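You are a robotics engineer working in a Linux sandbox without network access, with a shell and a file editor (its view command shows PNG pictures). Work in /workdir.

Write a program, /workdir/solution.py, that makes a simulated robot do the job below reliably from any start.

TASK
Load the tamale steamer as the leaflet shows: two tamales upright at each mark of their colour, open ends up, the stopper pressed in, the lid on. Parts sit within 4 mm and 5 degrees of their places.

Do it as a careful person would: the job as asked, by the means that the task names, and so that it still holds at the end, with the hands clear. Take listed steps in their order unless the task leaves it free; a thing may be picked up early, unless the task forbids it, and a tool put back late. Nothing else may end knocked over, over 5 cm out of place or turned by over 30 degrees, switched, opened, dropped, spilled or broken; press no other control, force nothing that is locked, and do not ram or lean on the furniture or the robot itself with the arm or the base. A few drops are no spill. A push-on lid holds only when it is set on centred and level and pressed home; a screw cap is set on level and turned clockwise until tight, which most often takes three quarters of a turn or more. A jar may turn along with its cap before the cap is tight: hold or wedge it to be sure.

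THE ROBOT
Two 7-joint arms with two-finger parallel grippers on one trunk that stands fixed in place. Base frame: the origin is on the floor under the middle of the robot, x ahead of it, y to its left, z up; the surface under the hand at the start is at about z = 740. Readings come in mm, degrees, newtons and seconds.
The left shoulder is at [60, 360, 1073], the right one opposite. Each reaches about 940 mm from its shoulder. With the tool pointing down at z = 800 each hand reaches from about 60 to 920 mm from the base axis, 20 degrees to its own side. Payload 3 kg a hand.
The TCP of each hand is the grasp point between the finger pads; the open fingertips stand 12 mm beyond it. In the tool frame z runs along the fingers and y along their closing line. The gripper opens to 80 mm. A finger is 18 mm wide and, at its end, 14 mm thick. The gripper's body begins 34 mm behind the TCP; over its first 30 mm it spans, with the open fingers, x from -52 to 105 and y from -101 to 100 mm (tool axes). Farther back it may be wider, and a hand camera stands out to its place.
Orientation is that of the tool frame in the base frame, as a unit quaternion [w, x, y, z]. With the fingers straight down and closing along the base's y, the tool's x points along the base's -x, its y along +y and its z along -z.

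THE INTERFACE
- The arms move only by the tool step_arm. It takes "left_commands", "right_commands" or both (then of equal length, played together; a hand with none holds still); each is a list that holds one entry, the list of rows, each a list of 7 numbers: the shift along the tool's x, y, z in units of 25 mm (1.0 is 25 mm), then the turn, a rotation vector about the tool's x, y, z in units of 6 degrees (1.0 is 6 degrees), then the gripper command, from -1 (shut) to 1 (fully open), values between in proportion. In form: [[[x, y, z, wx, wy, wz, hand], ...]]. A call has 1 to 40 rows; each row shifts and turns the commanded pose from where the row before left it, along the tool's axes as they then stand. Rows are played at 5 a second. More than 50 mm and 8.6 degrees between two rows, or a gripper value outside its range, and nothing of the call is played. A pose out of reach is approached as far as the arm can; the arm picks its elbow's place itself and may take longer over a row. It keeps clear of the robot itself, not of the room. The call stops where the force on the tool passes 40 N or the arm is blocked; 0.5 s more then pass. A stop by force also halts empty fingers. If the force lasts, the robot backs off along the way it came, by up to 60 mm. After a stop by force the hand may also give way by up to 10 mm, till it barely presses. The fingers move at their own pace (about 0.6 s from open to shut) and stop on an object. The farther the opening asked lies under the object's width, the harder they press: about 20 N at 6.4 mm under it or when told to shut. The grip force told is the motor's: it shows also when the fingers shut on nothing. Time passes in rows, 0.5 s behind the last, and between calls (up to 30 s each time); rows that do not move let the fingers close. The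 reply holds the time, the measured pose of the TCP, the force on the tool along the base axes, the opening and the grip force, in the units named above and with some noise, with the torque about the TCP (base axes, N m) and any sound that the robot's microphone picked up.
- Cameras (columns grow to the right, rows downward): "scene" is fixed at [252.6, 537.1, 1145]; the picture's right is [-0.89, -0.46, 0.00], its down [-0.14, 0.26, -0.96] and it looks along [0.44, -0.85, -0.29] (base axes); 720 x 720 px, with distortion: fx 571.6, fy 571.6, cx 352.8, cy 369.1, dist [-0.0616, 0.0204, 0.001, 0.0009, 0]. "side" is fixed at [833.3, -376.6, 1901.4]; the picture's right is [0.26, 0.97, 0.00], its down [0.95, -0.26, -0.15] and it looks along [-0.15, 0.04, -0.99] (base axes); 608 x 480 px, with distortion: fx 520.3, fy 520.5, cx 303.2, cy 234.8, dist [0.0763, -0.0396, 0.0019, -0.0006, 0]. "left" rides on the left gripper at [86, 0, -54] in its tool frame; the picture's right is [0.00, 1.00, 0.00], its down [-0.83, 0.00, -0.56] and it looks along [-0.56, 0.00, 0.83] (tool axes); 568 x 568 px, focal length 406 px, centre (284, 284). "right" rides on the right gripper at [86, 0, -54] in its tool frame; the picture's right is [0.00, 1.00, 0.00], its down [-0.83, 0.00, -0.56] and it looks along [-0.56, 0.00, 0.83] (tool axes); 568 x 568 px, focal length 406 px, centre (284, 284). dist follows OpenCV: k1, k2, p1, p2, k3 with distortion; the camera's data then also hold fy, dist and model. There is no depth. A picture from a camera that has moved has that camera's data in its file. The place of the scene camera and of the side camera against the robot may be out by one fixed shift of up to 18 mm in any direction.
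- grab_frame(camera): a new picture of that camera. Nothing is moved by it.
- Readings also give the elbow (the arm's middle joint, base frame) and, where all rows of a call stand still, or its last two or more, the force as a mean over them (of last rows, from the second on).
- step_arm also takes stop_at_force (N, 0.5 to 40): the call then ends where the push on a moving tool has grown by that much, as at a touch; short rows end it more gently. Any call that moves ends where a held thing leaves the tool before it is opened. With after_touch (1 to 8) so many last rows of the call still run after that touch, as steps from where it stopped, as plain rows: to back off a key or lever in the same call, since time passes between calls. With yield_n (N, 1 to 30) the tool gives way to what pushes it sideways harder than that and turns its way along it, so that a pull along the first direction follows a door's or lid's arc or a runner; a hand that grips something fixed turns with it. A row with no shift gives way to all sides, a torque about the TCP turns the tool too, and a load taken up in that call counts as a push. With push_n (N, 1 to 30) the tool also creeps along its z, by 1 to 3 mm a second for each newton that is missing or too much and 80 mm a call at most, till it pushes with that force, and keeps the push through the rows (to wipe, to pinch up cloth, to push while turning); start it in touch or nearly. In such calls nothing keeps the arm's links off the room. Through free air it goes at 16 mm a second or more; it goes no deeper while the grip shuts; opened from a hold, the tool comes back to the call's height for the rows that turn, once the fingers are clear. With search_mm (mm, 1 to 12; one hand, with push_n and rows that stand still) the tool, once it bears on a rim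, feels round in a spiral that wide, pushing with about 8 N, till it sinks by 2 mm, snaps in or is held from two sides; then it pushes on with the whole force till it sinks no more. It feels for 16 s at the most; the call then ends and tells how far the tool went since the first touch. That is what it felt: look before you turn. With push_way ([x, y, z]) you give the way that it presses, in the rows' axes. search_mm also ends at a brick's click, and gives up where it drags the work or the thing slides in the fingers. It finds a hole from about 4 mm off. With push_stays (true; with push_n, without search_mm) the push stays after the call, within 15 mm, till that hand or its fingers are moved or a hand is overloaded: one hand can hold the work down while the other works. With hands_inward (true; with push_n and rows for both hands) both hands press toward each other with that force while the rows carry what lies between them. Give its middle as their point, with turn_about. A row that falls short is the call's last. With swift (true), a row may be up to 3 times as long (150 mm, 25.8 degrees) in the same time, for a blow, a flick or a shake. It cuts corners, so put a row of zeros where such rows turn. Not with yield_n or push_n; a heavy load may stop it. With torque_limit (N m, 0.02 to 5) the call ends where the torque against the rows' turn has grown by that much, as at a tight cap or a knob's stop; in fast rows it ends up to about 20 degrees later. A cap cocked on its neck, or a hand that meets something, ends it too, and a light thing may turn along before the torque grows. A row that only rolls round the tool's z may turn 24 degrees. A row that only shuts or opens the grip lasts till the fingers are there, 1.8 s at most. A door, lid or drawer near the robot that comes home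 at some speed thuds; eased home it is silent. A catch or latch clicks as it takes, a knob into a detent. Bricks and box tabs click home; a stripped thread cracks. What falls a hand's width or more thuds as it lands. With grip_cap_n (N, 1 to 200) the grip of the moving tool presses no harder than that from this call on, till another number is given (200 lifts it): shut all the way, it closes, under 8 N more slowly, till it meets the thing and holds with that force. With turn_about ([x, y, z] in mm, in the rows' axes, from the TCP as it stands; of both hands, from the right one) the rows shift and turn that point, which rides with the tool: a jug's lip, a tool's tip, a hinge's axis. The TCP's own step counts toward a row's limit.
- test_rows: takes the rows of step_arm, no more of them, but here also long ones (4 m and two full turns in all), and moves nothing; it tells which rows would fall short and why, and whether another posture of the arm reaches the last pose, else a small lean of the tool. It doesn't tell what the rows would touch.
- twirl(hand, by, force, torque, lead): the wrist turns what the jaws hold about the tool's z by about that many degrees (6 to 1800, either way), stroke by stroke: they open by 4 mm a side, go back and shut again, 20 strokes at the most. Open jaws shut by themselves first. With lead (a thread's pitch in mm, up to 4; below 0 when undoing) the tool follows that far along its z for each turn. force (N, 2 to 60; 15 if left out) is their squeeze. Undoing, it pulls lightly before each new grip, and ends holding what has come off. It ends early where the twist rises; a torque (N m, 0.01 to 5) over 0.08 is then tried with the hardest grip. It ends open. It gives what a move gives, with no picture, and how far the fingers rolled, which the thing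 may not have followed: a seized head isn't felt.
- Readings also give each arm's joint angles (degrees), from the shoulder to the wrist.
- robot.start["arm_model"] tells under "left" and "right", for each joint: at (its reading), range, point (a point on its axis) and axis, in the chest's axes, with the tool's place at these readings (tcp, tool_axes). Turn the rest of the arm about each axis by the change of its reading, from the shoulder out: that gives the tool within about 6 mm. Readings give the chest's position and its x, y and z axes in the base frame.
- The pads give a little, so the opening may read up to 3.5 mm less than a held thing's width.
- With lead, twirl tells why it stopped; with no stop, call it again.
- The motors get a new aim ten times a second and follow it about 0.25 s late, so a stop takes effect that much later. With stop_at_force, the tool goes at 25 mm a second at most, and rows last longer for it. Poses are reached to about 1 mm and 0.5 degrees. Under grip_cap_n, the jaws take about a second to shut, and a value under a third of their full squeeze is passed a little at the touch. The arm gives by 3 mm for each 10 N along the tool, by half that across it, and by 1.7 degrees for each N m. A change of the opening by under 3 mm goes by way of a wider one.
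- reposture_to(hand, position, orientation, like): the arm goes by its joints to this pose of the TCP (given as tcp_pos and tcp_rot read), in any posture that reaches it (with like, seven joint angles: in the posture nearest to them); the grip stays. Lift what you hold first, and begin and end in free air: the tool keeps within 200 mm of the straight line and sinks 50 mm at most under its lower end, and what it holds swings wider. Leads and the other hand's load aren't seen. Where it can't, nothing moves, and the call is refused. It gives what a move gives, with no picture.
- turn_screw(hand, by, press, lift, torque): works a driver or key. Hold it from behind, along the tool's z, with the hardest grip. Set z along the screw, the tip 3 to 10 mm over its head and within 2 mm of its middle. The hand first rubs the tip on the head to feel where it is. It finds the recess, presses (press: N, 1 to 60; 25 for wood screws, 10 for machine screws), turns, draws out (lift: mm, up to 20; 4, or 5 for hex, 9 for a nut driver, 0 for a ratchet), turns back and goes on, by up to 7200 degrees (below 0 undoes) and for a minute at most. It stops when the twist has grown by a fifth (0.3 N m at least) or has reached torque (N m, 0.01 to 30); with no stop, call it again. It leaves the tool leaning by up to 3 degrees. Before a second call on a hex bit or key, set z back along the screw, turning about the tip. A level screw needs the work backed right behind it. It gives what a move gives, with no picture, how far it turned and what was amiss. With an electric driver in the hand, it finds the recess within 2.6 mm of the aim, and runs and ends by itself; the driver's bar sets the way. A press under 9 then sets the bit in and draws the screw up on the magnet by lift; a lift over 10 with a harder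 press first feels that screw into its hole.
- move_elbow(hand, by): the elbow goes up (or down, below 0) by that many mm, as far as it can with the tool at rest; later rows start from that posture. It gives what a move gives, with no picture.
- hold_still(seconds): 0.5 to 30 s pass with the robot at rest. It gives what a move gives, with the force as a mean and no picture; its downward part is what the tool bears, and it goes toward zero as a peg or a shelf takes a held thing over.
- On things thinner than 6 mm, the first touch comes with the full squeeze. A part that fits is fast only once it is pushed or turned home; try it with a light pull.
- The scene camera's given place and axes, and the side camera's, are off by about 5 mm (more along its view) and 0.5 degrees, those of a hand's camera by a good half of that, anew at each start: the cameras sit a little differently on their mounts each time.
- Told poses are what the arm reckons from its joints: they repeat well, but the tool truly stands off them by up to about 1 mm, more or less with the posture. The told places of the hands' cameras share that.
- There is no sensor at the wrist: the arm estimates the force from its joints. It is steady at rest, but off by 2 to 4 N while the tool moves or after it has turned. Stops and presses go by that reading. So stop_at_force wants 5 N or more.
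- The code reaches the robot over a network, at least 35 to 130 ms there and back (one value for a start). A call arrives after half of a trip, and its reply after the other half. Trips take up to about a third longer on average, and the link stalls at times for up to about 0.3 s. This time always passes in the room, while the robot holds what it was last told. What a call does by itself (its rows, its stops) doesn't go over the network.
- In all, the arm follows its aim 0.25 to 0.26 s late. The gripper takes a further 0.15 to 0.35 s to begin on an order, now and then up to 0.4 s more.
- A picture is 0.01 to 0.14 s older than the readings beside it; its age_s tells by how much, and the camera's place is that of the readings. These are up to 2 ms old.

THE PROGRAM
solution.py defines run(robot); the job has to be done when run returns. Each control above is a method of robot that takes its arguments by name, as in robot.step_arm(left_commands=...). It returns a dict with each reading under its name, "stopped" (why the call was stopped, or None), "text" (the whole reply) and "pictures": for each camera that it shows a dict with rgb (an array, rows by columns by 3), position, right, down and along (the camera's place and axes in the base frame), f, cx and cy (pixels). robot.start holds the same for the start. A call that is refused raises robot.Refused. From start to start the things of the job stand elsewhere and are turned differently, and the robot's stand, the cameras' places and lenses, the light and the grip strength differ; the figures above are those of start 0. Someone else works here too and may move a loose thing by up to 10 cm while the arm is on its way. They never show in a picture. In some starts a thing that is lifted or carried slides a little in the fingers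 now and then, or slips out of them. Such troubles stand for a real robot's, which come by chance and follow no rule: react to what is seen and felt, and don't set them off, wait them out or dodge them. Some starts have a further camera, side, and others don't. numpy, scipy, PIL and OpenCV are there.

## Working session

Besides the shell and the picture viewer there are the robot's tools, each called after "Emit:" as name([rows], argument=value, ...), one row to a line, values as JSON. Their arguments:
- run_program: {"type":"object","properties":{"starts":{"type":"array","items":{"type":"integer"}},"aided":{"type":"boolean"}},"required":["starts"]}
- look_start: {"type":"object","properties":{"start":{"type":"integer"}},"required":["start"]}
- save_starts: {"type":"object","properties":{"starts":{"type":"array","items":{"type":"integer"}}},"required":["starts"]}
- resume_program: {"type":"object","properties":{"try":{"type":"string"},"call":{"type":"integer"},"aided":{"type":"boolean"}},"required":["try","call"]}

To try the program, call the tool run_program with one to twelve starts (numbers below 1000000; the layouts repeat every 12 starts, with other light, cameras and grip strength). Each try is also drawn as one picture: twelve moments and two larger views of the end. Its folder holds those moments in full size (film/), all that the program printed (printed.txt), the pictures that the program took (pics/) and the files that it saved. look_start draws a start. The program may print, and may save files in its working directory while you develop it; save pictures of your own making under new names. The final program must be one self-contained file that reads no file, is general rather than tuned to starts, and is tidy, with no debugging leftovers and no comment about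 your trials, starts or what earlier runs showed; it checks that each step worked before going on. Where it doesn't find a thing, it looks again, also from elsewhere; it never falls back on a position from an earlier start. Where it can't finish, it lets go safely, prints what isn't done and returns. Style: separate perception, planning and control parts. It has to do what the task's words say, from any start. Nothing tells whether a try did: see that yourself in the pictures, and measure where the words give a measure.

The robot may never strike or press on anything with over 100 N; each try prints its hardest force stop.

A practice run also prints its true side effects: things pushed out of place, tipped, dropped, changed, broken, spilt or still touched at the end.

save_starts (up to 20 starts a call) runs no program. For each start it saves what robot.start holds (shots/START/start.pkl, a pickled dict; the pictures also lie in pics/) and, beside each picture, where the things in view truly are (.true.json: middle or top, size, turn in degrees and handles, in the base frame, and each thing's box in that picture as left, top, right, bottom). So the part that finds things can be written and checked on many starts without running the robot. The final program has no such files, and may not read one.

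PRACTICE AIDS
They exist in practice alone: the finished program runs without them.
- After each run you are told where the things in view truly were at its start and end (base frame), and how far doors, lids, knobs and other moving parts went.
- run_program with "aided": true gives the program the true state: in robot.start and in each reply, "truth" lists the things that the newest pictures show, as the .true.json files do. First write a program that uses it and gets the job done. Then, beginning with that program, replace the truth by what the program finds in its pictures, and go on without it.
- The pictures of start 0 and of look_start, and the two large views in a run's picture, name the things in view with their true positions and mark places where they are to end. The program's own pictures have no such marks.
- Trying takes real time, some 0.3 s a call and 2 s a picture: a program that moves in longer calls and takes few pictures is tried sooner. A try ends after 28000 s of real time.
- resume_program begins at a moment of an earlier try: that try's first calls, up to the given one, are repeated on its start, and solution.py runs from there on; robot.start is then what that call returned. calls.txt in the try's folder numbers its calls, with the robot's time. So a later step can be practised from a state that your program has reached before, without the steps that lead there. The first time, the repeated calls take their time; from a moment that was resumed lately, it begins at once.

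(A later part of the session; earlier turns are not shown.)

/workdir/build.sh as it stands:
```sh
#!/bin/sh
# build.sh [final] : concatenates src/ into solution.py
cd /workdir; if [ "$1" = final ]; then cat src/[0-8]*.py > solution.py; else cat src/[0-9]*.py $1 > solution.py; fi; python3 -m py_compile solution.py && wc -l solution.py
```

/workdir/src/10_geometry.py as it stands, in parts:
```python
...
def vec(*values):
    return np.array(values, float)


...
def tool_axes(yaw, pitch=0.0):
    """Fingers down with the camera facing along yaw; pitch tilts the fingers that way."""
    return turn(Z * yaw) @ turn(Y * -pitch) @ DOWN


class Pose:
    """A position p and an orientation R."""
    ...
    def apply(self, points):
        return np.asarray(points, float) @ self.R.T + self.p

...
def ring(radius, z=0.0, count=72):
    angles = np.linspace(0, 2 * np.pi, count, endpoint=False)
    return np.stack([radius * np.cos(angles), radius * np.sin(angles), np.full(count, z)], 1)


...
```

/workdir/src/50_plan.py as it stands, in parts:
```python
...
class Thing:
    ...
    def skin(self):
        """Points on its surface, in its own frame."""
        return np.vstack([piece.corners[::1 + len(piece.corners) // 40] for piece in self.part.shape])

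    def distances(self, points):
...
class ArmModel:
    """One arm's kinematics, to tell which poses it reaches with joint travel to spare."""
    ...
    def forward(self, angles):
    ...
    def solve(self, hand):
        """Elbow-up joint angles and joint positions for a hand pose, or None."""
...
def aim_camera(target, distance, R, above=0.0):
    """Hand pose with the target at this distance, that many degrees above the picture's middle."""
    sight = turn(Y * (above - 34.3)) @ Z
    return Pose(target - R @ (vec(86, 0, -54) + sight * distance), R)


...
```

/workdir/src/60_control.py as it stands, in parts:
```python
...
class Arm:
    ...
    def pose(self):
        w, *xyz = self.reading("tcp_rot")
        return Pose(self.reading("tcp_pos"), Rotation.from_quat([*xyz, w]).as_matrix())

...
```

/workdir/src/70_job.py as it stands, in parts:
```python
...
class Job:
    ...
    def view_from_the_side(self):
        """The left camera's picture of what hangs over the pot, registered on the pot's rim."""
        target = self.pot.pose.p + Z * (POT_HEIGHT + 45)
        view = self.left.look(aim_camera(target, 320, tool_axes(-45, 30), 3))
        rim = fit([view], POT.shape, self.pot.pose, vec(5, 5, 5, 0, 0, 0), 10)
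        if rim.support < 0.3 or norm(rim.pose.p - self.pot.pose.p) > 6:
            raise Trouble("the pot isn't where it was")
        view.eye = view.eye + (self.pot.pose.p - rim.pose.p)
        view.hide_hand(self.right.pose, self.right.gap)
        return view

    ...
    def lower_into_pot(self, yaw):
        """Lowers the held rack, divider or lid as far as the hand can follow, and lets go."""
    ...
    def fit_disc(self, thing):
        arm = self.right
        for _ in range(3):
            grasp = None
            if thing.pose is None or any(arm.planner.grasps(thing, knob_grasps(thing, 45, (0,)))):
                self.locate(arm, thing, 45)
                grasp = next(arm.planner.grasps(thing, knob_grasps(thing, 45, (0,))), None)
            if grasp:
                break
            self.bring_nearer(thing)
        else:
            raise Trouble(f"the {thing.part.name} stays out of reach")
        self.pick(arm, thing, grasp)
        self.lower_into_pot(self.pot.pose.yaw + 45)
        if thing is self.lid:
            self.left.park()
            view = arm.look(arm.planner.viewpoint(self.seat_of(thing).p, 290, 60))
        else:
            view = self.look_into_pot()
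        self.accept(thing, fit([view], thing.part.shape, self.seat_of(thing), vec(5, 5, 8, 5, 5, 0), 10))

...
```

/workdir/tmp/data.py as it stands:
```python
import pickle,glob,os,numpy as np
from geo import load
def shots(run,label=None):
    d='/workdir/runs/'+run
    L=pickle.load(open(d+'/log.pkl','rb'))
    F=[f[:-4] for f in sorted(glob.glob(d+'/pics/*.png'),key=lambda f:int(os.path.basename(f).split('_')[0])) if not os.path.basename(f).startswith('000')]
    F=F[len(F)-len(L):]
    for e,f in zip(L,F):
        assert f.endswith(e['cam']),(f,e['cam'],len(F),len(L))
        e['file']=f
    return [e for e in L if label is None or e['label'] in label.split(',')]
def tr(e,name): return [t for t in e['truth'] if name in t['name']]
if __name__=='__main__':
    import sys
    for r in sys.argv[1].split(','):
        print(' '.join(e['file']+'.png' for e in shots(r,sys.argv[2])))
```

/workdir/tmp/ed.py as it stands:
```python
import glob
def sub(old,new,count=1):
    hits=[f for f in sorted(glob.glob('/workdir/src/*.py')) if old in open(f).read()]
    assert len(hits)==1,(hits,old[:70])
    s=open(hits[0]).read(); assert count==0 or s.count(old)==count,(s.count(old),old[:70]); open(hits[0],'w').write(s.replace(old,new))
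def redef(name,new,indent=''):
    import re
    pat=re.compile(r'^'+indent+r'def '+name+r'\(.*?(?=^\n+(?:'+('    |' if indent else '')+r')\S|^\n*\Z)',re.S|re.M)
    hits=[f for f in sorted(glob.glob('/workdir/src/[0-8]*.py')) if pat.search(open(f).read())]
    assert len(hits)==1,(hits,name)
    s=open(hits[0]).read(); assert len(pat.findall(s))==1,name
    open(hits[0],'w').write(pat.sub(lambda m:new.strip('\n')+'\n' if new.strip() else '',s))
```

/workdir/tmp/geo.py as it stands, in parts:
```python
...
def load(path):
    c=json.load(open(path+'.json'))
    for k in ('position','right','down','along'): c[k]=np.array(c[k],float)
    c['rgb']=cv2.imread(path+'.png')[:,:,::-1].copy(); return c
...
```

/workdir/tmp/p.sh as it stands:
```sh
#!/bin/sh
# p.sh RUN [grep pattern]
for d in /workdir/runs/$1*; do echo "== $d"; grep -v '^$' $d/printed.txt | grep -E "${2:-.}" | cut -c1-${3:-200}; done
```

Emit:
run_program(starts=[0,14,21], aided=true)

```text
start 0: the program ran to its end; ended at 280 s after 162 calls; force stops 0; side effects: none; picture: runs/011_start0/film.png
truly, at the start (base frame, mm): steaming rack middle [652.0, -23.0, 769.0], turned -86.0 degrees; wide divider middle [744.0, 98.0, 788.0], turned 2.0 degrees; narrow divider middle [742.0, 146.0, 788.0], turned 2.0 degrees; banana leaf tamale middle [611.0, -501.0, 760.0], turned -107.0 degrees; banana leaf tamale middle [711.0, -613.0, 760.0], turned -111.0 degrees; corn husk tamale middle [589.0, -568.0, 760.0], turned -108.0 degrees; corn husk tamale middle [543.0, -700.0, 760.0], turned -110.0 degrees; banana leaf tamale middle [566.0, -632.0, 760.0], turned -107.0 degrees; banana leaf tamale middle [666.0, -743.0, 760.0], turned -111.0 degrees; corn husk tamale middle [734.0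, -545.0, 760.0], turned -108.0 degrees; corn husk tamale middle [688.0, -677.0, 760.0], turned -110.0 degrees; steamer lid middle [897.0, -59.0, 766.0], turned -92.0 degrees; filler stopper middle [481.0, -144.0, 754.0], turned 4.0 degrees; cone strainer middle [160.0, -695.0, 765.0], turned -180.0 degrees
truly, at the end (base frame, mm): steaming rack middle [707.0, -125.0, 824.0], turned -104.0 degrees; wide divider middle [744.0, 98.0, 788.0], turned 2.0 degrees; narrow divider middle [742.0, 146.0, 788.0], turned 2.0 degrees; banana leaf tamale middle [611.0, -501.0, 760.0], turned -107.0 degrees; banana leaf tamale middle [711.0, -613.0, 760.0], turned -111.0 degrees; corn husk tamale middle [589.0, -568.0, 760.0], turned -108.0 degrees; corn husk tamale middle [543.0, -700.0, 760.0], turned -110.0 degrees; banana leaf tamale middle [566.0, -632.0, 760.0], turned -107.0 degrees; banana leaf tamale middle [666.0, -743.0, 760.0], turned -111.0 degrees; corn husk tamale middle [734.0, -545.0, 760.0], turned -108.0 degrees; corn husk tamale middle [688.0, -677.0, 760.0], turned -110.0 degrees; steamer lid middle [897.0, -59.0, 766.0], turned -92.0 degrees; filler stopper middle [640.0, -290.0, 792.0], turned -94.0 degrees; crank nut middle [545.0, 330.0, 748.0], turned -90.0 degrees; mill crank middle [547.0, 443.0, 777.0], turned -87.0 degrees; corn hopper middle [650.0, 320.0, 767.0], turned -90.0 degrees

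start 14: the program ran to its end; ended at 251 s after 131 calls; force stops 0; side effects: none; picture: runs/011_start14/film.png
truly, at the start (base frame, mm): steaming rack middle [459.0, -214.0, 769.0], turned 179.0 degrees; wide divider middle [617.0, 116.0, 788.0], turned -36.0 degrees; narrow divider middle [645.0, 155.0, 788.0], turned -36.0 degrees; banana leaf tamale middle [539.0, -436.0, 760.0], turned -92.0 degrees; banana leaf tamale middle [663.0, -518.0, 760.0], turned -96.0 degrees; corn husk tamale middle [534.0, -506.0, 760.0], turned -93.0 degrees; corn husk tamale middle [524.0, -645.0, 760.0], turned -95.0 degrees; banana leaf tamale middle [529.0, -574.0, 760.0], turned -92.0 degrees; banana leaf tamale middle [653.0, -656.0, 760.0], turned -96.0 degrees; corn husk tamale middle [669.0, -446.0, 760.0], turned -93.0 degrees; corn husk tamale middle [659.0, -586.0, 760.0], turned -95.0 degrees; steamer lid middle [852.0, -1.0, 766.0], turned -89.0 degrees; filler stopper middle [551.0, -51.0, 754.0], turned 46.0 degrees; divider holder middle [631.0, 136.0, 751.0], turned -36.0 degrees
truly, at the end (base frame, mm): steaming rack middle [502.0, -60.0, 769.0], turned -180.0 degrees; wide divider middle [617.0, 116.0, 788.0], turned -36.0 degrees; narrow divider middle [645.0, 155.0, 788.0], turned -36.0 degrees; banana leaf tamale middle [539.0, -436.0, 760.0], turned -92.0 degrees; banana leaf tamale middle [663.0, -518.0, 760.0], turned -96.0 degrees; corn husk tamale middle [534.0, -506.0, 760.0], turned -93.0 degrees; corn husk tamale middle [524.0, -645.0, 760.0], turned -95.0 degrees; banana leaf tamale middle [529.0, -574.0, 760.0], turned -92.0 degrees; banana leaf tamale middle [653.0, -656.0, 760.0], turned -96.0 degrees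; corn husk tamale middle [669.0, -446.0, 760.0], turned -93.0 degrees; corn husk tamale middle [659.0, -586.0, 760.0], turned -95.0 degrees; steamer lid middle [852.0, -1.0, 766.0], turned -89.0 degrees; filler stopper middle [821.0, -254.0, 792.0], turned 26.0 degrees; crank nut middle [545.0, 380.0, 748.0], turned -90.0 degrees; mill crank middle [547.0, 493.0, 777.0], turned -87.0 degrees; corn hopper middle [650.0, 370.0, 767.0], turned -90.0 degrees

start 21: the program ran to its end; ended at 258 s after 138 calls; force stops 0; side effects: none; picture: runs/011_start21/film.png
truly, at the start (base frame, mm): steaming rack middle [396.0, -89.0, 769.0], turned -1.0 degrees; wide divider middle [818.0, 134.0, 788.0], turned 9.0 degrees; narrow divider middle [811.0, 181.0, 788.0], turned 9.0 degrees; banana leaf tamale middle [613.0, -451.0, 760.0], turned -102.0 degrees; banana leaf tamale middle [721.0, -552.0, 760.0], turned -106.0 degrees; corn husk tamale middle [596.0, -518.0, 760.0], turned -103.0 degrees; corn husk tamale middle [562.0, -654.0, 760.0], turned -105.0 degrees; banana leaf tamale middle [580.0, -584.0, 760.0], turned -102.0 degrees; banana leaf tamale middle [688.0, -686.0, 760.0], turned -106.0 degrees; corn husk tamale middle [739.0, -483.0, 760.0], turned -103.0 degrees; corn husk tamale middle [705.0, -618.0, 760.0], turned -105.0 degrees; steamer lid middle [875.0, -20.0, 766.0], turned -90.0 degrees; filler stopper middle [589.0, -360.0, 754.0], turned 59.0 degrees; steamer pot middle [747.0, -240.0, 820.0], turned -90.0 degrees; tamale tray middle [650.0, -568.0, 746.0], turned -104.0 degrees
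truly, at the end (base frame, mm): steaming rack middle [496.0, -61.0, 769.0], turned 0.0 degrees; wide divider middle [818.0, 134.0, 788.0], turned 9.0 degrees; narrow divider middle [811.0, 181.0, 788.0], turned 9.0 degrees; banana leaf tamale middle [613.0, -451.0, 760.0], turned -102.0 degrees; banana leaf tamale middle [721.0, -552.0, 760.0], turned -106.0 degrees; corn husk tamale middle [596.0, -518.0, 760.0], turned -103.0 degrees; corn husk tamale middle [562.0, -654.0, 760.0], turned -105.0 degrees; banana leaf tamale middle [580.0, -584.0, 760.0], turned -102.0 degrees; banana leaf tamale middle [688.0, -686.0, 760.0], turned -106.0 degrees; corn husk tamale middle [739.0, -483.0, 760.0], turned -103.0 degrees; corn husk tamale middle [705.0, -618.0, 760.0], turned -105.0 degrees; steamer lid middle [875.0, -20.0, 766.0], turned -90.0 degrees; filler stopper middle [822.0, -250.0, 793.0], turned 89.0 degrees; crank nut middle [545.0, 380.0, 748.0], turned -90.0 degrees; mill crank middle [547.0, 493.0, 777.0], turned -87.0 degrees; corn hopper middle [650.0, 370.0, 767.0], turned -90.0 degrees
```

```bash
cd /workdir; tmp/p.sh 011
```

```text
== /workdir/runs/011_start0
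  [0 0] STEP finding the pot and the parts
  [13 26] pot [ 765.4 -289.5  741.1] 0.0 [ 1.9  3.7 -1.5  0.2  0.2  0.5] dict_values([[135, 315], [45, 225]]) ['wide divider', 'narrow divider', 'holder']
  [13 26] STEP stopper
  [15 29] locate stoppe [ 481.1 -144.1  753.2] yaw -1 tilt 0.0 err [ 0.1 -0.1 -0.8] (4.0 0) score 1.00
  [24 44] !! step_arm right [542.2, -234.5, 834.2] [  21.   18.   -2.  134.  135.   10. -144.] ['stopped in row 9 (right hand): the held thing left the tool; the commanded pose is now the measured one
stopper: the stopper slipped out of the right hand
  [31 55] locate stoppe [ 503.6 -176.2  753.3] yaw 3 tilt 0.0 err [ 0.6  0.8 -0.7] (-14.0 0) score 1.00
  [39 69] grip stoppe [ 629.7 -289.4  820.9] yaw -77 tilt 6.4 err [-1.3 -0.4  1.9] (-94.0 0) [ 6.5 -0.   5.5] sup 0.95
  [41 74] !! step_arm right [641.6, -289.4, 801.6] [ -0.  36.  19. 126.  60. -19. -51.] ['heard: snap']
accept stopper [-0.2  0.   0. ] 0.8844591885633467 0.6545454545454545 1.0
  [44 77] STEP rack
  [46 80] locate rack [652.7 -22.3 769.6] yaw 2 tilt 0.0 err [0.7 0.7 0.6] (-86.0 0) score 1.00
  [54 93] !! step_arm right [759.5, -275.4, 949.2] [ 33.  39. -33.  86.  23.  61. -51.] ['stopped in row 12 (right hand): the held thing left the tool; the commanded pose is now the measured one']
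rack: the rack slipped out of the right hand
rack: the rack is nowhere to be seen
  [88 151] !! step_arm right [703.4, -32.8, 1060.0] [164. -66. -93.  68. -67.  96.  33.] ['right hand out of reach, approached as far as the arm can: row 12 (row 12: joint 1 at its end (1 is at the sh
rack: the right hand fell 13 mm short of its aim
  [90 158] !! reposture_to right [420.2, -400.1, 1100.4] [ -6. -35.   0. 148.  -0.  67.  -6.] []
rack: the rack is nowhere to be seen
rack: the rack is nowhere to be seen
rack: the rack is nowhere to be seen
Not done: rack, wide divider, narrow divider, banana leaf tamale 1, banana leaf tamale 2, banana leaf tamale 3, banana leaf tamale 4, corn husk tamale 1, corn husk tamale 2, corn husk tamale 3, corn h
== /workdir/runs/011_start14
  [0 0] STEP finding the pot and the parts
  [13 26] pot [ 764.8 -239.7  739.6] 0.1 [ 0.2  2.5  0.7 -0.2  0.1 -0. ] dict_values([[135, 315], [45, 225]]) ['wide divider', 'narrow divider', 'holder']
  [13 26] STEP stopper
  [15 29] locate stoppe [550.8 -51.5 752.5] yaw 3 tilt 0.0 err [-0.2 -0.5 -1.5] (46.0 0) score 1.00
  [22 40] grip stoppe [ 631.1 -239.8  818.5] yaw -17 tilt 0.6 err [ 0.1  0.2 -0.5] (26.0 0) [ 5.2 -0.   7.6] sup 0.91
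  [25 46] !! step_arm right [638.7, -239.9, 802.7] [ 30.  37. -15. 134.   8. -25.  13.] ['heard: snap']
accept stopper [-1.9 -0.2  0.8] 0.3838810207185085 0.6616630932632168 1.0
  [28 49] STEP rack
  [30 52] locate rack [ 459.4 -213.7  768.8] yaw -0 tilt 0.0 err [ 0.4  0.3 -0.2] (179.0 0) score 1.00
rack: the pot isn't where it was
  [48 88] locate rack [499.1 -60.9 768.4] yaw 0 tilt 0.0 err [-0.9  0.1 -0.6] (180.0 0) score 1.00
rack: the pot isn't where it was
  [64 123] locate rack [500.1 -59.5 768.2] yaw 1 tilt 0.4 err [ 0.1  0.5 -0.8] (179.0 0) score 1.00
rack: the fingers closed to 0 mm, not on the rack
  [78 143] locate rack [ 469.7 -114.6  768.5] yaw -1 tilt 0.0 err [-0.3  0.4 -0.5] (-180.0 0) score 1.00
rack: the pot isn't where it was
  [97 180] locate rack [499.9 -60.8 768.7] yaw -1 tilt 0.2 err [-0.1  0.2 -0.3] (-180.0 0) score 1.00
rack: the pot isn't where it was
  [117 219] locate rack [498.7 -60.  768.3] yaw 0 tilt 0.2 err [-0.3  1.  -0.7] (-180.0 0) score 1.00
rack: the pot isn't where it was
Not done: rack, wide divider, narrow divider, banana leaf tamale 1, banana leaf tamale 2, banana leaf tamale 3, banana leaf tamale 4, corn husk tamale 1, corn husk tamale 2, corn husk tamale 3, corn h
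== /workdir/runs/011_start21
  [0 0] STEP finding the pot and the parts
  [13 25] pot [ 764.7 -240.6  739.9] 0.0 [ 0.7  2.3 -7.2  0.1 -0.1  0.1] dict_values([[135, 315], [45, 225]]) ['wide divider', 'narrow divider', 'holder']
  [13 25] STEP stopper
  [15 28] locate stoppe [ 588.3 -360.9  753.3] yaw -2 tilt 0.0 err [-0.7 -0.9 -0.7] (59.0 0) score 1.00
  [30 53] locate stoppe [499.1  99.6 752.5] yaw 69 tilt 0.1 err [ 0.1 -0.4 -1.5] (134.0 0) score 1.00
  [37 65] grip stoppe [ 630.5 -240.2  818.8] yaw 48 tilt 0.7 err [-0.5 -0.2 -0.2] (113.0 0) [ 5.3 -0.   7. ] sup 0.95
accept stopper [-1.1  0.2  1.3] 2.1767122917971125 0.7102803738317757 1.0
  [45 76] STEP rack
  [47 78] locate rack [395.7 -89.3 768.7] yaw -2 tilt 0.0 err [-0.3 -0.3 -0.3] (-1.0 0) score 1.00
  [57 97] !! step_arm left [632.8, -102.8, 1095.0] [36. 19.  3. 99.  2. 32. -7.] ['left hand out of reach, approached as far as the arm can: row 15 (row 15: the arm would meet the other arm; sh']
rack: the left hand fell 12 mm short of its aim
  [66 115] locate rack [499.7 -60.9 768.5] yaw -5 tilt 0.4 err [ 0.7  0.1 -0.5] (1.0 0) score 1.00
  [74 131] !! step_arm left [633.8, -103.3, 1093.9] [36. 20.  3. 99.  3. 32. -8.] ['left hand out of reach, approached as far as the arm can: row 15 (row 15: the arm would meet the other arm; sh']
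rack: the left hand fell 11 mm short of its aim
  [77 140] !! step_arm right [500.0, -60.1, 833.9] [ 21.  21.  13. 131. -10.  29.  -4.] ['heard: thud', 'stopped in row 13 (right hand): the held thing left the tool; the commanded pose is now the mea
clearing the right hand: the rack slipped out of the right hand
  [81 144] locate rack [ 490.6 -140.1  768.5] yaw -2 tilt 0.0 err [-0.4 -0.1 -0.5] (0.0 0) score 1.00
  [87 158] !! step_arm left [633.2, -102.8, 1093.2] [36. 19.  3. 99.  3. 32. -8.] ['left hand out of reach, approached as far as the arm can: row 15 (row 15: the arm would meet the other arm; sh']
rack: the left hand fell 12 mm short of its aim
  [96 176] locate rack [499.9 -60.3 768.8] yaw -1 tilt 0.3 err [-0.1 -0.3 -0.2] (0.0 0) score 1.00
  [102 190] !! step_arm left [633.0, -105.1, 1094.9] [37. 20.  2. 99.  4. 32. -8.] ['left hand out of reach, approached as far as the arm can: row 15 (row 15: the arm would meet the other arm; sh']
rack: the left hand fell 10 mm short of its aim
  [111 208] locate rack [499.9 -60.4 768.6] yaw -2 tilt 0.3 err [-0.1 -0.4 -0.4] (0.0 0) score 1.00
  [117 222] !! step_arm left [633.5, -106.0, 1094.9] [40. 20. -1. 99.  6. 32. -9.] ['left hand out of reach, approached as far as the arm can: row 15 (row 15: the arm would meet the other arm; sh']
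rack: the left hand fell 9 mm short of its aim
  [126 240] locate rack [499.6 -59.8 768.6] yaw -2 tilt 0.3 err [-0.4  0.2 -0.4] (0.0 0) score 1.00
  [134 253] !! step_arm right [598.4, -127.4, 946.8] [ 10.  16.  14. 118.  -5.  47. -18.] ['stopped in row 8 (right hand): the held thing left the tool; the commanded pose is now the measured one']
rack: the rack slipped out of the right hand
Not done: rack, wide divider, narrow divider, banana leaf tamale 1, banana leaf tamale 2, banana leaf tamale 3, banana leaf tamale 4, corn husk tamale 1, corn husk tamale 2, corn husk tamale 3, corn h
```

View /workdir/runs/011_start14/film.png

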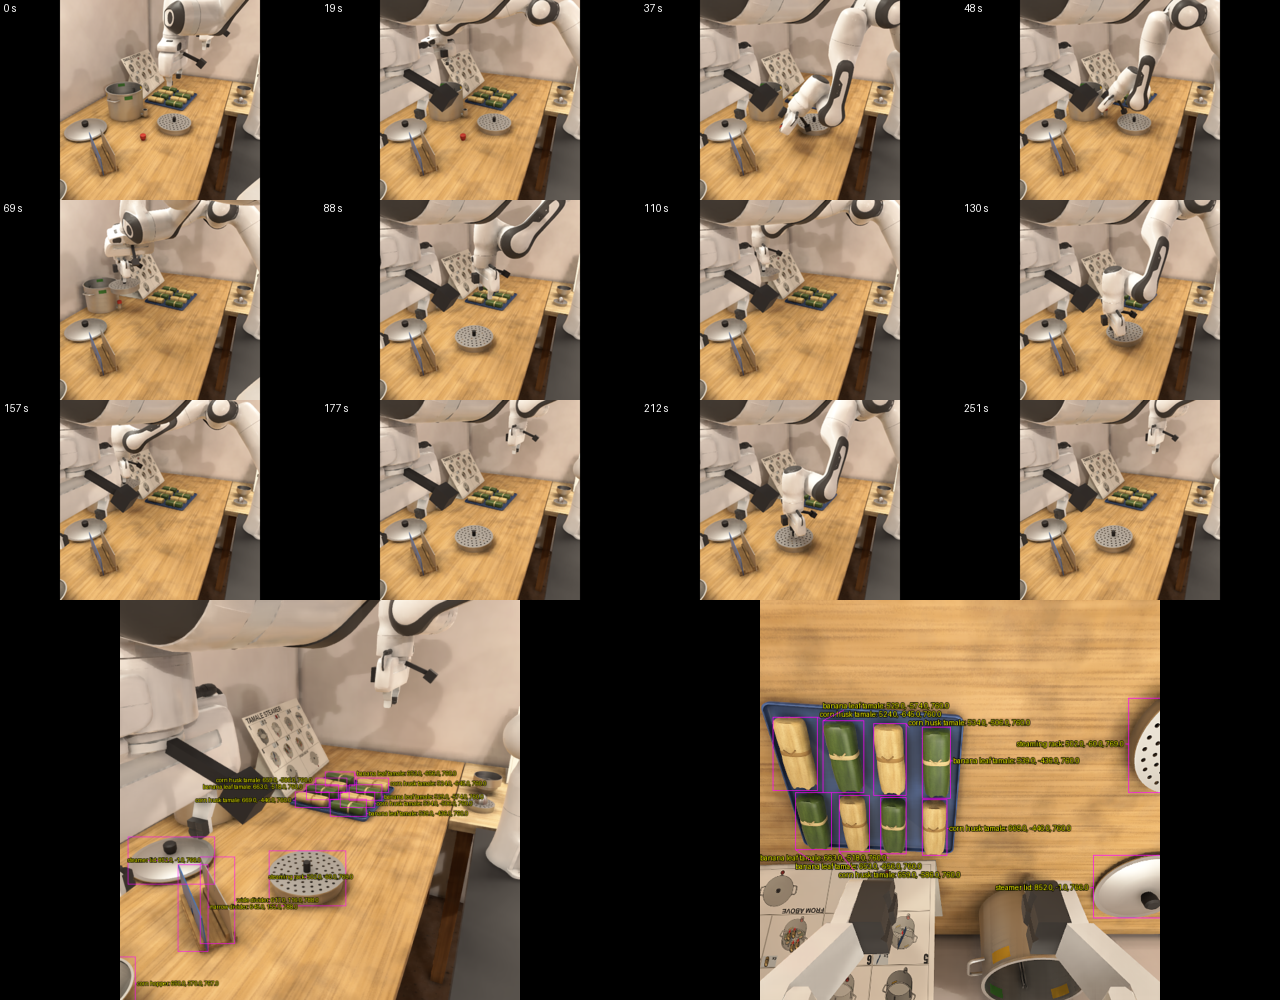

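View /workdir/runs/011_start0/film.png

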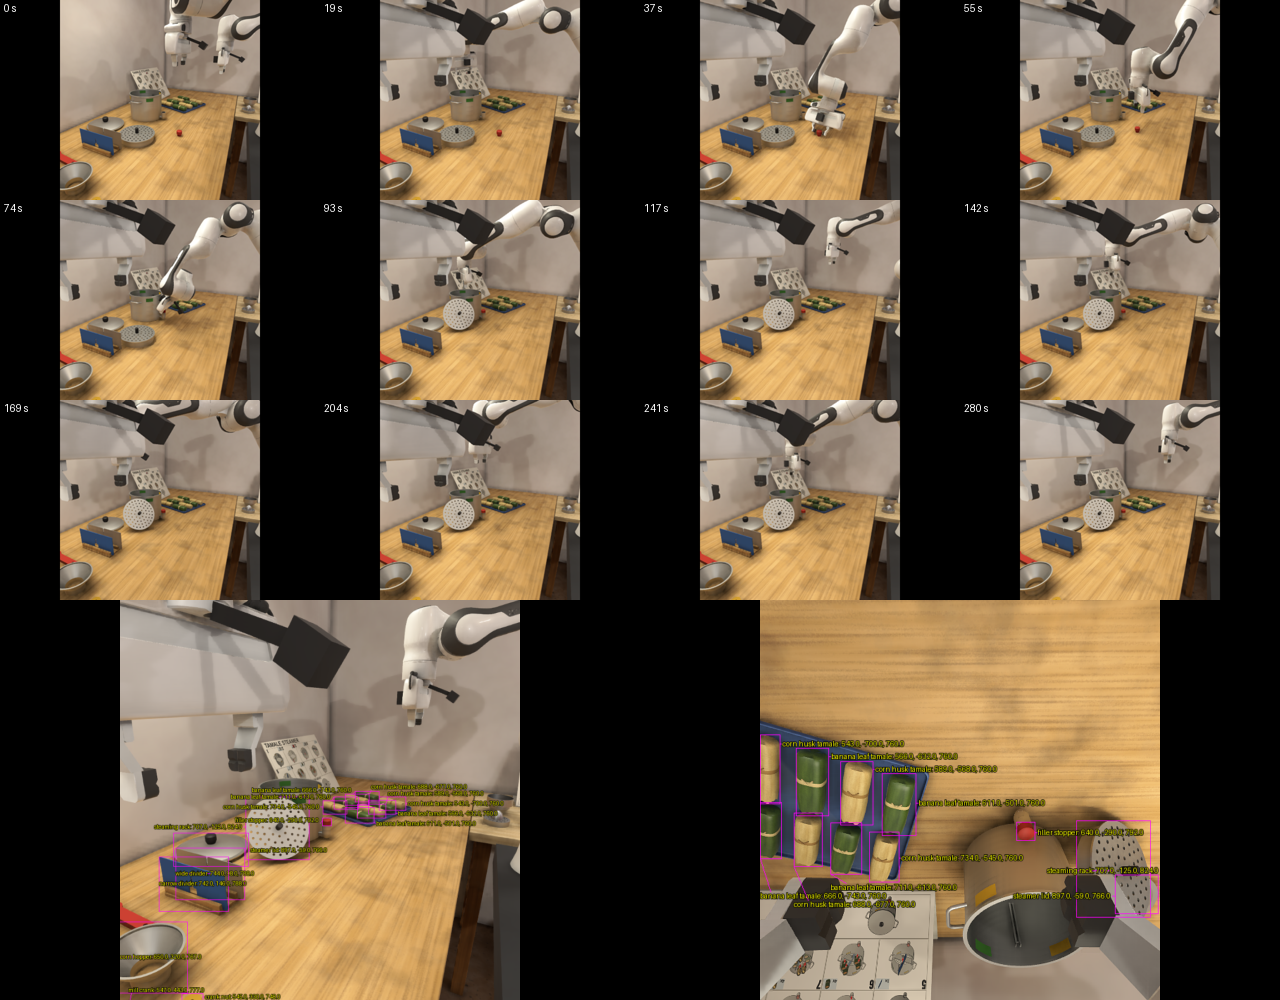

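```bash
cd /workdir && cat tmp/quick.py
```

```text
import numpy as np, cv2, pickle
from scipy.spatial.transform import Rotation as Rot
np.set_printoptions(precision=1,suppress=True)
def quat2R(q): return Rot.from_quat([q[1],q[2],q[3],q[0]]).as_matrix()
def R2quat(R):
    q=Rot.from_matrix(R).as_quat(); return [float(q[3]),float(q[0]),float(q[1]),float(q[2])]
def unit(v): v=np.asarray(v,float); return v/np.linalg.norm(v)
def rot(axis,deg): return Rot.from_rotvec(unit(axis)*np.radians(deg)).as_matrix()
DOWN=np.array([[-1.,0,0],[0,1,0],[0,0,-1]]); Z=np.array([0,0,1.]); A=lambda *a:np.array(a,float)
def tool(yaw,pitch=0): return rot(Z,yaw)@rot([0,1,0],-pitch)@DOWN
CAM=np.array([86.,0,-54]); ALONG=np.array([-0.5636,0,0.826])
def view(target,dist,R): return np.asarray(target,float)-R@(ALONG*dist+CAM),R
LOG=[]
class Lost(Exception): pass
class Arm:
    def __init__(s,robot,h):
        s.r=robot; s.h=h; s.last=robot.start; s.g=1.; s.aim=s.pose()
    def pose(s): return np.array(s.last[s.h+'_tcp_pos'],float),quat2R(s.last[s.h+'_tcp_rot'])
    def play(s,rows,**kw):
        for i in range(0,len(rows),40):
            s.last=r=s.r.step_arm(**{s.h+'_commands':[[[float(x) for x in r]+[s.g] for r in rows[i:i+40]]]},**kw)
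            ex=[l for l in r['text'].split('\n') if not l.startswith(('left_','right_','chest','t:','truth'))and 'joints allow' not in l and 'as was asked' not in l and 'stops so far' not in l]
            if ex: print('   !!',r['t'],s.pose()[0],ex)
            if r['stopped']:
                s.aim=s.pose()
                if 'as was asked' not in r['stopped']: raise Lost(r['stopped'])
                return True
    def go(s,*way,v=40,w=8,rest=0,**kw):
        p,R=s.pose(); out=[]
        for q,Q in way:
            q=np.array(q,float); rv=Rot.from_matrix(R.T@Q).as_rotvec()
            n=max(1,int(np.ceil(max(np.linalg.norm(q-p)/v,np.degrees(np.linalg.norm(rv))/w))))
            for i in range(n): out.append([*((R@Rot.from_rotvec(rv*i/n).as_matrix()).T@(q-p)/n/25),*(np.degrees(rv)/n/6)])
            p,R=q,Q
        s.aim=p,R; st=s.play(out+[[0]*6]*rest,**kw)
        e=s.pose()[0]-p; a=np.degrees(Rot.from_matrix(R.T@s.pose()[1]).magnitude())
        if np.linalg.norm(e)>4.5 or a>1.5: print('   off',s.h,p,e,round(a,1),'touch' if st else '',s.last[s.h+'_joint angles'])
        if np.linalg.norm(e)>4 or a>2: s.aim=s.pose()
        return st
    def trim(s):
        for i in range(3):
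            p,R=s.pose(); e=R.T@(s.aim[0]-p); a=np.degrees(Rot.from_matrix(R.T@s.aim[1]).as_rotvec())
            if np.linalg.norm(e)<.6 and np.linalg.norm(a)<.35: break
            s.play([[*(e*.6/25),*(a*.6/6)],[0]*6])
    def jaws(s,mm):
        s.g=mm/40-1; s.play([[0]*6]); return s.last[s.h+'_finger_gap']
    def home(s):
        p=A(420,-400 if s.h=='right' else 360,1100); s.go((p,DOWN))
        if abs(s.last[s.h+'_joint angles'][2])>35:
            s.last=s.r.reposture_to(hand=s.h,position=list(p),orientation=R2quat(DOWN),like=[0,-33,0,145,0,65,0]); s.aim=s.pose(); print('   repost',s.last[s.h+'_joint angles'],s.aim[0])
    def look(s,label,name=None,near=None):
        s.play([[0]*6]); r=s.r.grab_frame(camera=s.h)
        LOG.append(dict(label=label,cam=s.h,truth=r['truth'],read={k:v for k,v in s.last.items() if k.startswith(('left_','right_'))}))
        if name:
            T=[t for t in r['truth'] if name in t['name']]
            if not T: print('   unseen',label); raise Lost('unseen')
            t=min(T,key=lambda t:0 if near is None else np.linalg.norm(t['centre']-near))
            print(label,t['centre'],t['yaw'],t['tilt'],'' if near is None else ('DEV' if np.linalg.norm(t['centre']-near)>3.5 else 'dev',(t['centre']-near).round(1).tolist()))
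            return np.array(t['centre']),t['yaw']
def run(robot):
    r=Arm(robot,'right'); l=Arm(robot,'left'); T0=robot.start['truth']
    first=lambda n:[(np.array(t['centre']),t['yaw']) for t in T0 if n in t['name']]
    l.go((A(400,250,1100),DOWN)); l.look('survey')
    r.go((A(400,-550,1100),DOWN)); r.look('survey'); r.go((A(400,-150,1100),DOWN)); r.look('survey')
    r.go((A(720,-260,1030),DOWN))
    def pot(label):
        c,y=r.look(label,'pot'); return A(c[0]+18.3,c[1]+.3,0)
    c=pot('potrough')
    for yaw in (-70,0,90,160):
        r.go((c+Z*1020-rot(Z,yaw)[:,0]*25,tool(yaw))); r.look('cal')
    r.go((c+Z*1020,tool(60)))
    def potlook(label):
        r.g=1; r.go((c+A(-25,0,1020),tool(0))); return pot(label)
    def step(f,*a):
        try: f(*a)
        except Lost as e:
            print('LOST',f.__name__,e); robot.hold_still(seconds=2)
            for cam in ('side','scene'):
                q=robot.grab_frame(camera=cam); LOG.append(dict(label='lost',cam=cam,truth=q['truth']))
            print([(t['name'],t['centre'],t['yaw'],t['tilt']) for t in LOG[-2]['truth'] if (a[0] if a else f.__name__) in t['name']])
            for a in (l,r): a.jaws(80); a.go((a.pose()[0]*A(1,1,0)+Z*1020,a.pose()[1])); a.look('lost'); a.home()
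            return True
    def inspect(label,name,off):
        s=A(540,-150,1020); r.go((s,tool(0)),v=30); r.look(label+'_own'); l.go(view(A(540,-150,930),250,tool(-90,56))); p,_=l.look(label+'_insp',name,s+off); return p-r.pose()[0]
    def stopper():
        r.home(); p,_=first('stopper')[0]
        r.go((p+Z*200,tool(0)),(p+Z*110,tool(0))); p,_=r.look('stopper_hover','stopper',p)
        rk=first('rack')[0][0]; tm=[x[0] for x in first('tamale')]
        def clear(y):
            R=tool(y,35); P=[p+R@x for x in (A(100,0,-50),A(0,95,-40),A(0,-95,-40),A(-50,0,-42),A(0,0,-150))]
            return min([40]+[np.linalg.norm((x-o)[:2])-rad for x in P for o,rad in [(c,135)]]+[np.linalg.norm((P[0]-o)[:2])-rad for o,rad in [(rk,90)]+[(t,70) for t in tm]]+[np.linalg.norm((x-rk)[:2])-20 for x in P])
        y=max((90,110,70,130,50,-50,150,30,-30,0),key=clear); R=tool(y,35); g=p+Z*11-rot(Z,y)[:,0]*1.7; print('yaw',y,clear(y))
        r.g=.2; r.go((g+Z*90,R)); r.look('stopper_pre','stopper',p); r.go((g+Z*30,R)); r.go((g,R),v=5,stop_at_force=8); print(r.jaws(0))
        Q=tool(0,35); f=c+A(-127.7,0,804)
        r.go((g+Z*80,R),(f+A(-70,0,50),Q),(f+A(-20,0,30),Q),v=30); r.look('stopper_own','stopper',f+A(-18.3,0,19)); r.go((f+Z*20,Q),rest=1); r.trim()
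        r.go((f-Z*6,Q),v=1.5,stop_at_force=14); r.jaws(40); r.go((f+A(-50,0,50),Q)); r.look('stopper_done','stopper',c+A(-126,0,793)); r.go((f+A(-100,0,120),tool(0,10)));r.look('stopper_done')
    def rack():
        r.g=1; r.home(); p,_=first('rack')[0]; R=tool(45)
        r.go((p+Z*250,R),(p+Z*150,R)); p,_=r.look('rack_hover','rack',p); g=p+Z*27
        r.g=.2; r.go((g+Z*30,R)); r.go((g,R),v=5,stop_at_force=8); print(r.jaws(0)); r.look('rack_own'); r.go((g+Z*200,R),v=30)
        inspect('rack','rack',-Z*27); r.go((c+Z*975,R),v=30,rest=1); r.trim(); r.look('rack_own','rack',c+Z*948); r.go((c+Z*866,R),v=4,stop_at_force=7); r.jaws(30); r.go((c+Z*950,R)); potlook('pot_rack'); r.look('rack_done','rack',c+Z*773)
    def divider(name,yaw):
        r.g=1; r.home(); l.g=1; l.home(); p,y=first(name)[0]
        l.go(view(p,300,tool(-50,10))); l.look(name+'_rack'); l.go(view(p,260,tool(y+35,10))); p,y=l.look(name+'_rack',name,p)
        g=p-rot(Z,y)[:,0]*70+Z*27; R=tool(y,40); l.g=-.4; l.go((g+Z*70,R)); l.look(name+'_pre',name,p); l.go((g+Z*35,R)); l.go((g,R),v=5,stop_at_force=8); print(l.jaws(0))
        l.go((g+Z*50,R),v=10); m=A(520,0,890); R=tool(-90,40); l.go((g+Z*100,l.aim[1]),(m+A(0,70,27),R),v=30)
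        r.go(view(m,230,tool(30,10))); p,_=r.look(name+'_hand',name,m); g=p+Z*37; Q=tool(90); r.g=-.25
        r.go((g+A(0,-30,70),Q),(g+Z*25,Q)); r.go((g,Q),v=5,stop_at_force=8); print(r.jaws(0)); l.jaws(40); l.g=1; l.go((m+A(0,200,60),R))
        r.go((g+A(0,-100,90),Q),v=30); off=inspect(name,name,-Z*37); Q=tool(yaw); q=c-rot(Z,yaw)[:,0]*off[0]
        r.go((q+Z*1000,Q),v=30,rest=1); r.trim(); r.look(name+'_own',name,c+Z*963); r.go((q+Z*866,Q),v=3.5,stop_at_force=7); r.jaws(14); r.go((q+Z*950,Q)); potlook('pot_'+name); r.look(name+'_done',name,c+Z*816)
    def tamale(name,p,diag,side):
        r.g=1; r.home(); r.go((p+Z*150,tool(0))); p,y=r.look('tam_tray',name,p); R=tool(y+90); g=p+Z*6; r.g=.35
        r.go((g+Z*40,R)); r.go((g,R),v=5,stop_at_force=8); print(r.jaws(0)); s=A(460,-20,760); Q=tool(45)
        r.go((g+Z*55,R),(A(480,-380,820),R),(s+Z*50,Q),(s+Z*12,Q),v=30); r.go((s+Z,Q),v=2,stop_at_force=6); r.jaws(80); r.go((s+Z*150,Q)); p,y=r.look('tam_lying',name,s-Z*4)
        R=tool(y+90,-40); g=p+rot(Z,y+90)[:,0]*10+Z*2; r.g=.5; r.go((g+Z*40,R)); r.go((g,R),v=5,stop_at_force=8); print(r.jaws(0))
        s=A(460,-20,802); Q=tool(115,50); r.go((g+Z*70,R),(s+Z*40,tool(80,5)),(s+Z*12,Q)); r.go((s-Z*3,Q),v=2,stop_at_force=5); r.jaws(80)
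        r.go((s-Q[:,2]*50,Q),(s+Z*110,tool(115,0))); r.look('tam_stand',name,s-Z*10); R=tool(25); r.go((s+Z*130,R)); p,y=r.look('tam_stand',name,s-Z*10)
        R=tool(y); g=p+Z*48; r.g=.3; r.go((g+Z*25,R),(g,R),v=15,rest=1); r.trim(); print(r.jaws(0)); r.look('tam_own'); r.go((g+Z*180,R),v=30)
        if side>0 and diag<90: inspect('tam',name,-Z*48)
        Q=tool((diag+90)%180-90); q=c+rot(Z,diag)@A(58,23.5*side,0); r.go((q+Z*1015,Q),v=30,rest=1); r.trim(); r.look('tam_own',name,q+Z*967)
        r.go((q+Z*884,Q),v=5,stop_at_force=7,rest=1); r.trim(); r.go((q+Z*874,Q),v=1.5,stop_at_force=5); r.jaws(r.last['right_finger_gap']+3.6); r.go((q+Z*910,Q),v=6); r.go((q+Z*960,Q))
        potlook('pot_tam'); r.go((c+A(0,-25,1020),tool(90))); r.look('tam_done',name,q+Z*828)
    def lid():
        r.home(); l.home(); p,_=first('lid')[0]
        for i in range(4):
            l.g=1; l.go((A(720,60,960),tool(-25,10))); p,_=l.look('lid_far','lid',p); far=np.linalg.norm(p[:2]-[60,360])
            if far<858: break
            R=tool(-25,30); g=p+A(-72,12,34); l.g=-1; l.go((g+Z*20,R),(g-Z*10,R)); l.go((g-Z*45,R),v=2,stop_at_force=6); g=l.pose()[0]
            l.go(*[(g,R)]*5,(g+unit([-6,1,0])*(far-840),R),v=4,push_n=8,push_way=list(R.T@-Z)); l.aim=l.pose(); l.go((l.pose()[0]+Z*60,R))
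        R=tool(-27,30); g=p+Z*20; l.g=.4; l.go((g+A(-30,15,50),R),(g+Z*25,R)); l.go((g,R),v=5,stop_at_force=8); print(l.jaws(0)); s=A(560,-20,786); Q=tool(-60,30)
        l.go((g+A(-5,3,45),R),v=10); l.go((A(720,30,835),R),(s+Z*45,Q),(s+Z*10,Q),v=25); l.go((s-Z*3,Q),v=2,stop_at_force=6); l.jaws(80); l.go((s+Z*150,Q)); l.home()
        p=s-Z*20; R=tool(45); r.go((p+Z*250,R),(p+Z*170,R)); p,_=r.look('lid_hover','lid',p); g=p+Z*20; r.g=.3; r.go((g+Z*25,R)); r.go((g,R),v=5,stop_at_force=8,rest=1); r.trim(); print(r.jaws(0)); r.look('lid_own')
        r.go((g+Z*200,R),v=25); inspect('lid','lid',-Z*20); r.go((c+Z*1000,R),(c+Z*960,R),v=25,rest=1); r.trim(); r.look('lid_own','lid',c+Z*940); r.go((c+Z*925,R),v=1.5,stop_at_force=10); r.jaws(80); r.go((c+Z*1000,R),(c+A(-40,0,1060),DOWN)); r.look('lid_done','lid',c+Z*920); r.home(); l.home()
    step(stopper); step(rack); step(divider,'wide',90); step(divider,'narrow',0)
    for name,diags in (('banana',(-45,135)),('corn husk',(45,225))):
        for (p,_),(d,side) in zip(sorted(first(name),key=lambda t:t[0][0]),[(d,s) for d in diags for s in (1,-1)]):
            if step(tamale,name,p,d,side): pickle.dump(LOG,open('log.pkl','wb')); print('\n'*2500); return
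            r.go((r.aim[0]*A(1,1,0)+Z*1020,r.aim[1])); 
    step(lid)
    pickle.dump(LOG,open('log.pkl','wb')); print('\n'*2500)
```

```bash
cd /workdir/tmp && cat > t1.py <<'E'
from lib import *
st=pickle.load(open('../shots/1/start.pkl','rb'))
L,Rm=ArmModel(st,'left'),ArmModel(st,'right')
def spine(m,a):
    t,p,_=m.forward(np.array(a,float)); P=[p[1],p[3],p[5],p[6],t.apply(Z*-70),t.p]
    return np.vstack([np.linspace(a,b,10) for a,b in zip(P,P[1:])]+[np.linspace(t.apply(vec(0,-70,-60)),t.apply(vec(0,70,-60)),8)])
from scipy.spatial.distance import cdist
for run in ('011_start14','011_start21'):
  for e in shots(run):
    if e['label'] in('view_from_the_side','lower_into_pot'):
        r=e['read']; print(run,e['label'],r['left_joint angles'],r['right_joint angles'],cdist(spine(L,r['left_joint angles']),spine(Rm,r['right_joint angles'])).min())
for py in (-240,-290):
 for yaw,pitch,d in [(-45,30,320),(-55,48,310),(-65,50,320),(-75,50,320),(-65,44,330),(-85,50,320)]:
    h=aim_camera(vec(765,py,945),d,tool_axes(yaw,pitch),3); s=L.solve(h)
    print(yaw,pitch,d,h.p,s and s[0].round(), s and [cdist(spine(L,s[0]),spine(Rm,Rm.solve(Pose((765,py,z),tool_axes(y)))[0])).min().round() for y,z in((45,949),(45,980),(90,1000),(0,1000))])
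E
python3 t1.py; grep -n "" ../runs/011_start21/calls.txt | sed -n 55,58p | cut -c1-400
```

```text
011_start14 view_from_the_side [42.8, 21.0, -4.2, 97.2, 8.7, 32.2, -12.0] [-8.1, 38.6, 23.0, 83.8, -16.4, 60.6, -26.7] 140.2077586806111
011_start14 view_from_the_side [43.4, 21.0, -4.8, 97.0, 8.8, 32.5, -12.0] [-8.6, 38.8, 23.6, 83.7, -16.3, 61.0, -26.5] 140.5864548459467
011_start14 view_from_the_side [44.0, 21.1, -5.5, 97.2, 9.3, 32.2, -12.3] [-9.5, 39.2, 25.2, 83.4, -17.8, 61.3, -25.6] 137.74526721008016
011_start14 view_from_the_side [45.0, 21.1, -6.7, 97.0, 9.3, 32.5, -12.2] [-11.5, 39.9, 27.9, 83.4, -19.5, 61.5, -25.1] 138.73641317502052
011_start14 view_from_the_side [45.0, 21.0, -6.7, 97.1, 9.9, 32.5, -12.5] [-12.5, 40.1, 28.9, 83.4, -20.7, 62.0, -24.3] 141.83246598079256
-45 30 320 [ 638.28 -113.28 1094.91] [38. 21.  1. 97.  5. 32. -9.] [np.float64(135.0), np.float64(122.0), np.float64(143.0), np.float64(143.0)]
-55 48 310 [ 646.31  -70.49 1030.33] [ 12.  24.  31. 110.  48.   4. -67.] [np.float64(140.0), np.float64(139.0), np.float64(179.0), np.float64(158.0)]
-65 50 320 [ 672.16  -40.91 1024.57] [  9.  25.  27. 106.  61.  17. -89.] [np.float64(157.0), np.float64(157.0), np.float64(204.0), np.float64(163.0)]
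-75 50 320 [ 708.14  -27.81 1024.57] [ 10.  30.  20.  97.  56.  32. -93.] [np.float64(164.0), np.float64(164.0), np.float64(215.0), np.float64(157.0)]
-65 44 330 [ 672.1   -40.77 1049.64] [ 18.  22.  16. 105.  47.  23. -73.] [np.float64(161.0), np.float64(157.0), np.float64(201.0), np.float64(160.0)]
-85 50 320 [ 745.85  -21.16 1024.57] [ 10.  38.  16.  83.  49.  47. -94.] [np.float64(173.0), np.float64(173.0), np.float64(220.0), np.float64(154.0)]
-45 30 320 [ 638.28 -163.28 1094.91] [41. 27.  1. 88.  2. 35. -5.] [np.float64(124.0), np.float64(122.0), np.float64(143.0), np.float64(143.0)]
-55 48 310 [ 646.31 -120.49 1030.33] [ 20.  28.  25. 105.  35.   3. -52.] [np.float64(140.0), np.float64(139.0), np.float64(179.0), np.float64(158.0)]
-65 50 320 [ 672.16  -90.91 1024.57] [ 13.  30.  28. 101.  53.  14. -81.] [np.float64(157.0), np.float64(157.0), np.float64(204.0), np.float64(163.0)]
-75 50 320 [ 708.14  -77.81 1024.57] [ 14.  34.  21.  91.  52.  30. -87.] [np.float64(164.0), np.float64(164.0), np.float64(215.0), np.float64(157.0)]
-65 44 330 [ 672.1   -90.77 1049.64] [ 22.  26.  16.  99.  41.  21. -65.] [np.float64(161.0), np.float64(156.0), np.float64(201.0), np.float64(160.0)]
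-85 50 320 [ 745.85  -71.16 1024.57] [ 15.  42.  16.  76.  47.  45. -89.] [np.float64(173.0), np.float64(173.0), np.float64(220.0), np.float64(154.0)]
55:55 89.6 s step_arm
56:56 93.4 s step_arm
57:57 97.2 s step_arm
58:58 100.5 s step_arm
```

```bash
cd /workdir/tmp && python3 - <<'E'
from ed import *
sub('''        return np.vstack([piece.corners[::1 + len(piece.corners) // 40] for piece in self.part.shape])
''','''        rings = [ring(solid.half[0], side * solid.half[2], 24) + solid.centre
                 for solid in self.part.solids if solid.round for side in (-1, 1)]
        return np.vstack(rings or [piece.corners for piece in self.part.shape[-1:]])
''')
sub('aim_camera(target, 320, tool_axes(-45, 30), 3)','aim_camera(target, 340, tool_axes(-68, 44), 3)')
sub('self.lower_into_pot(self.pot.pose.yaw + 45)','self.lower_into_pot(self.pot.pose.yaw + 55)')
E
cd .. && ./build.sh
```

```text
1504 solution.py
```

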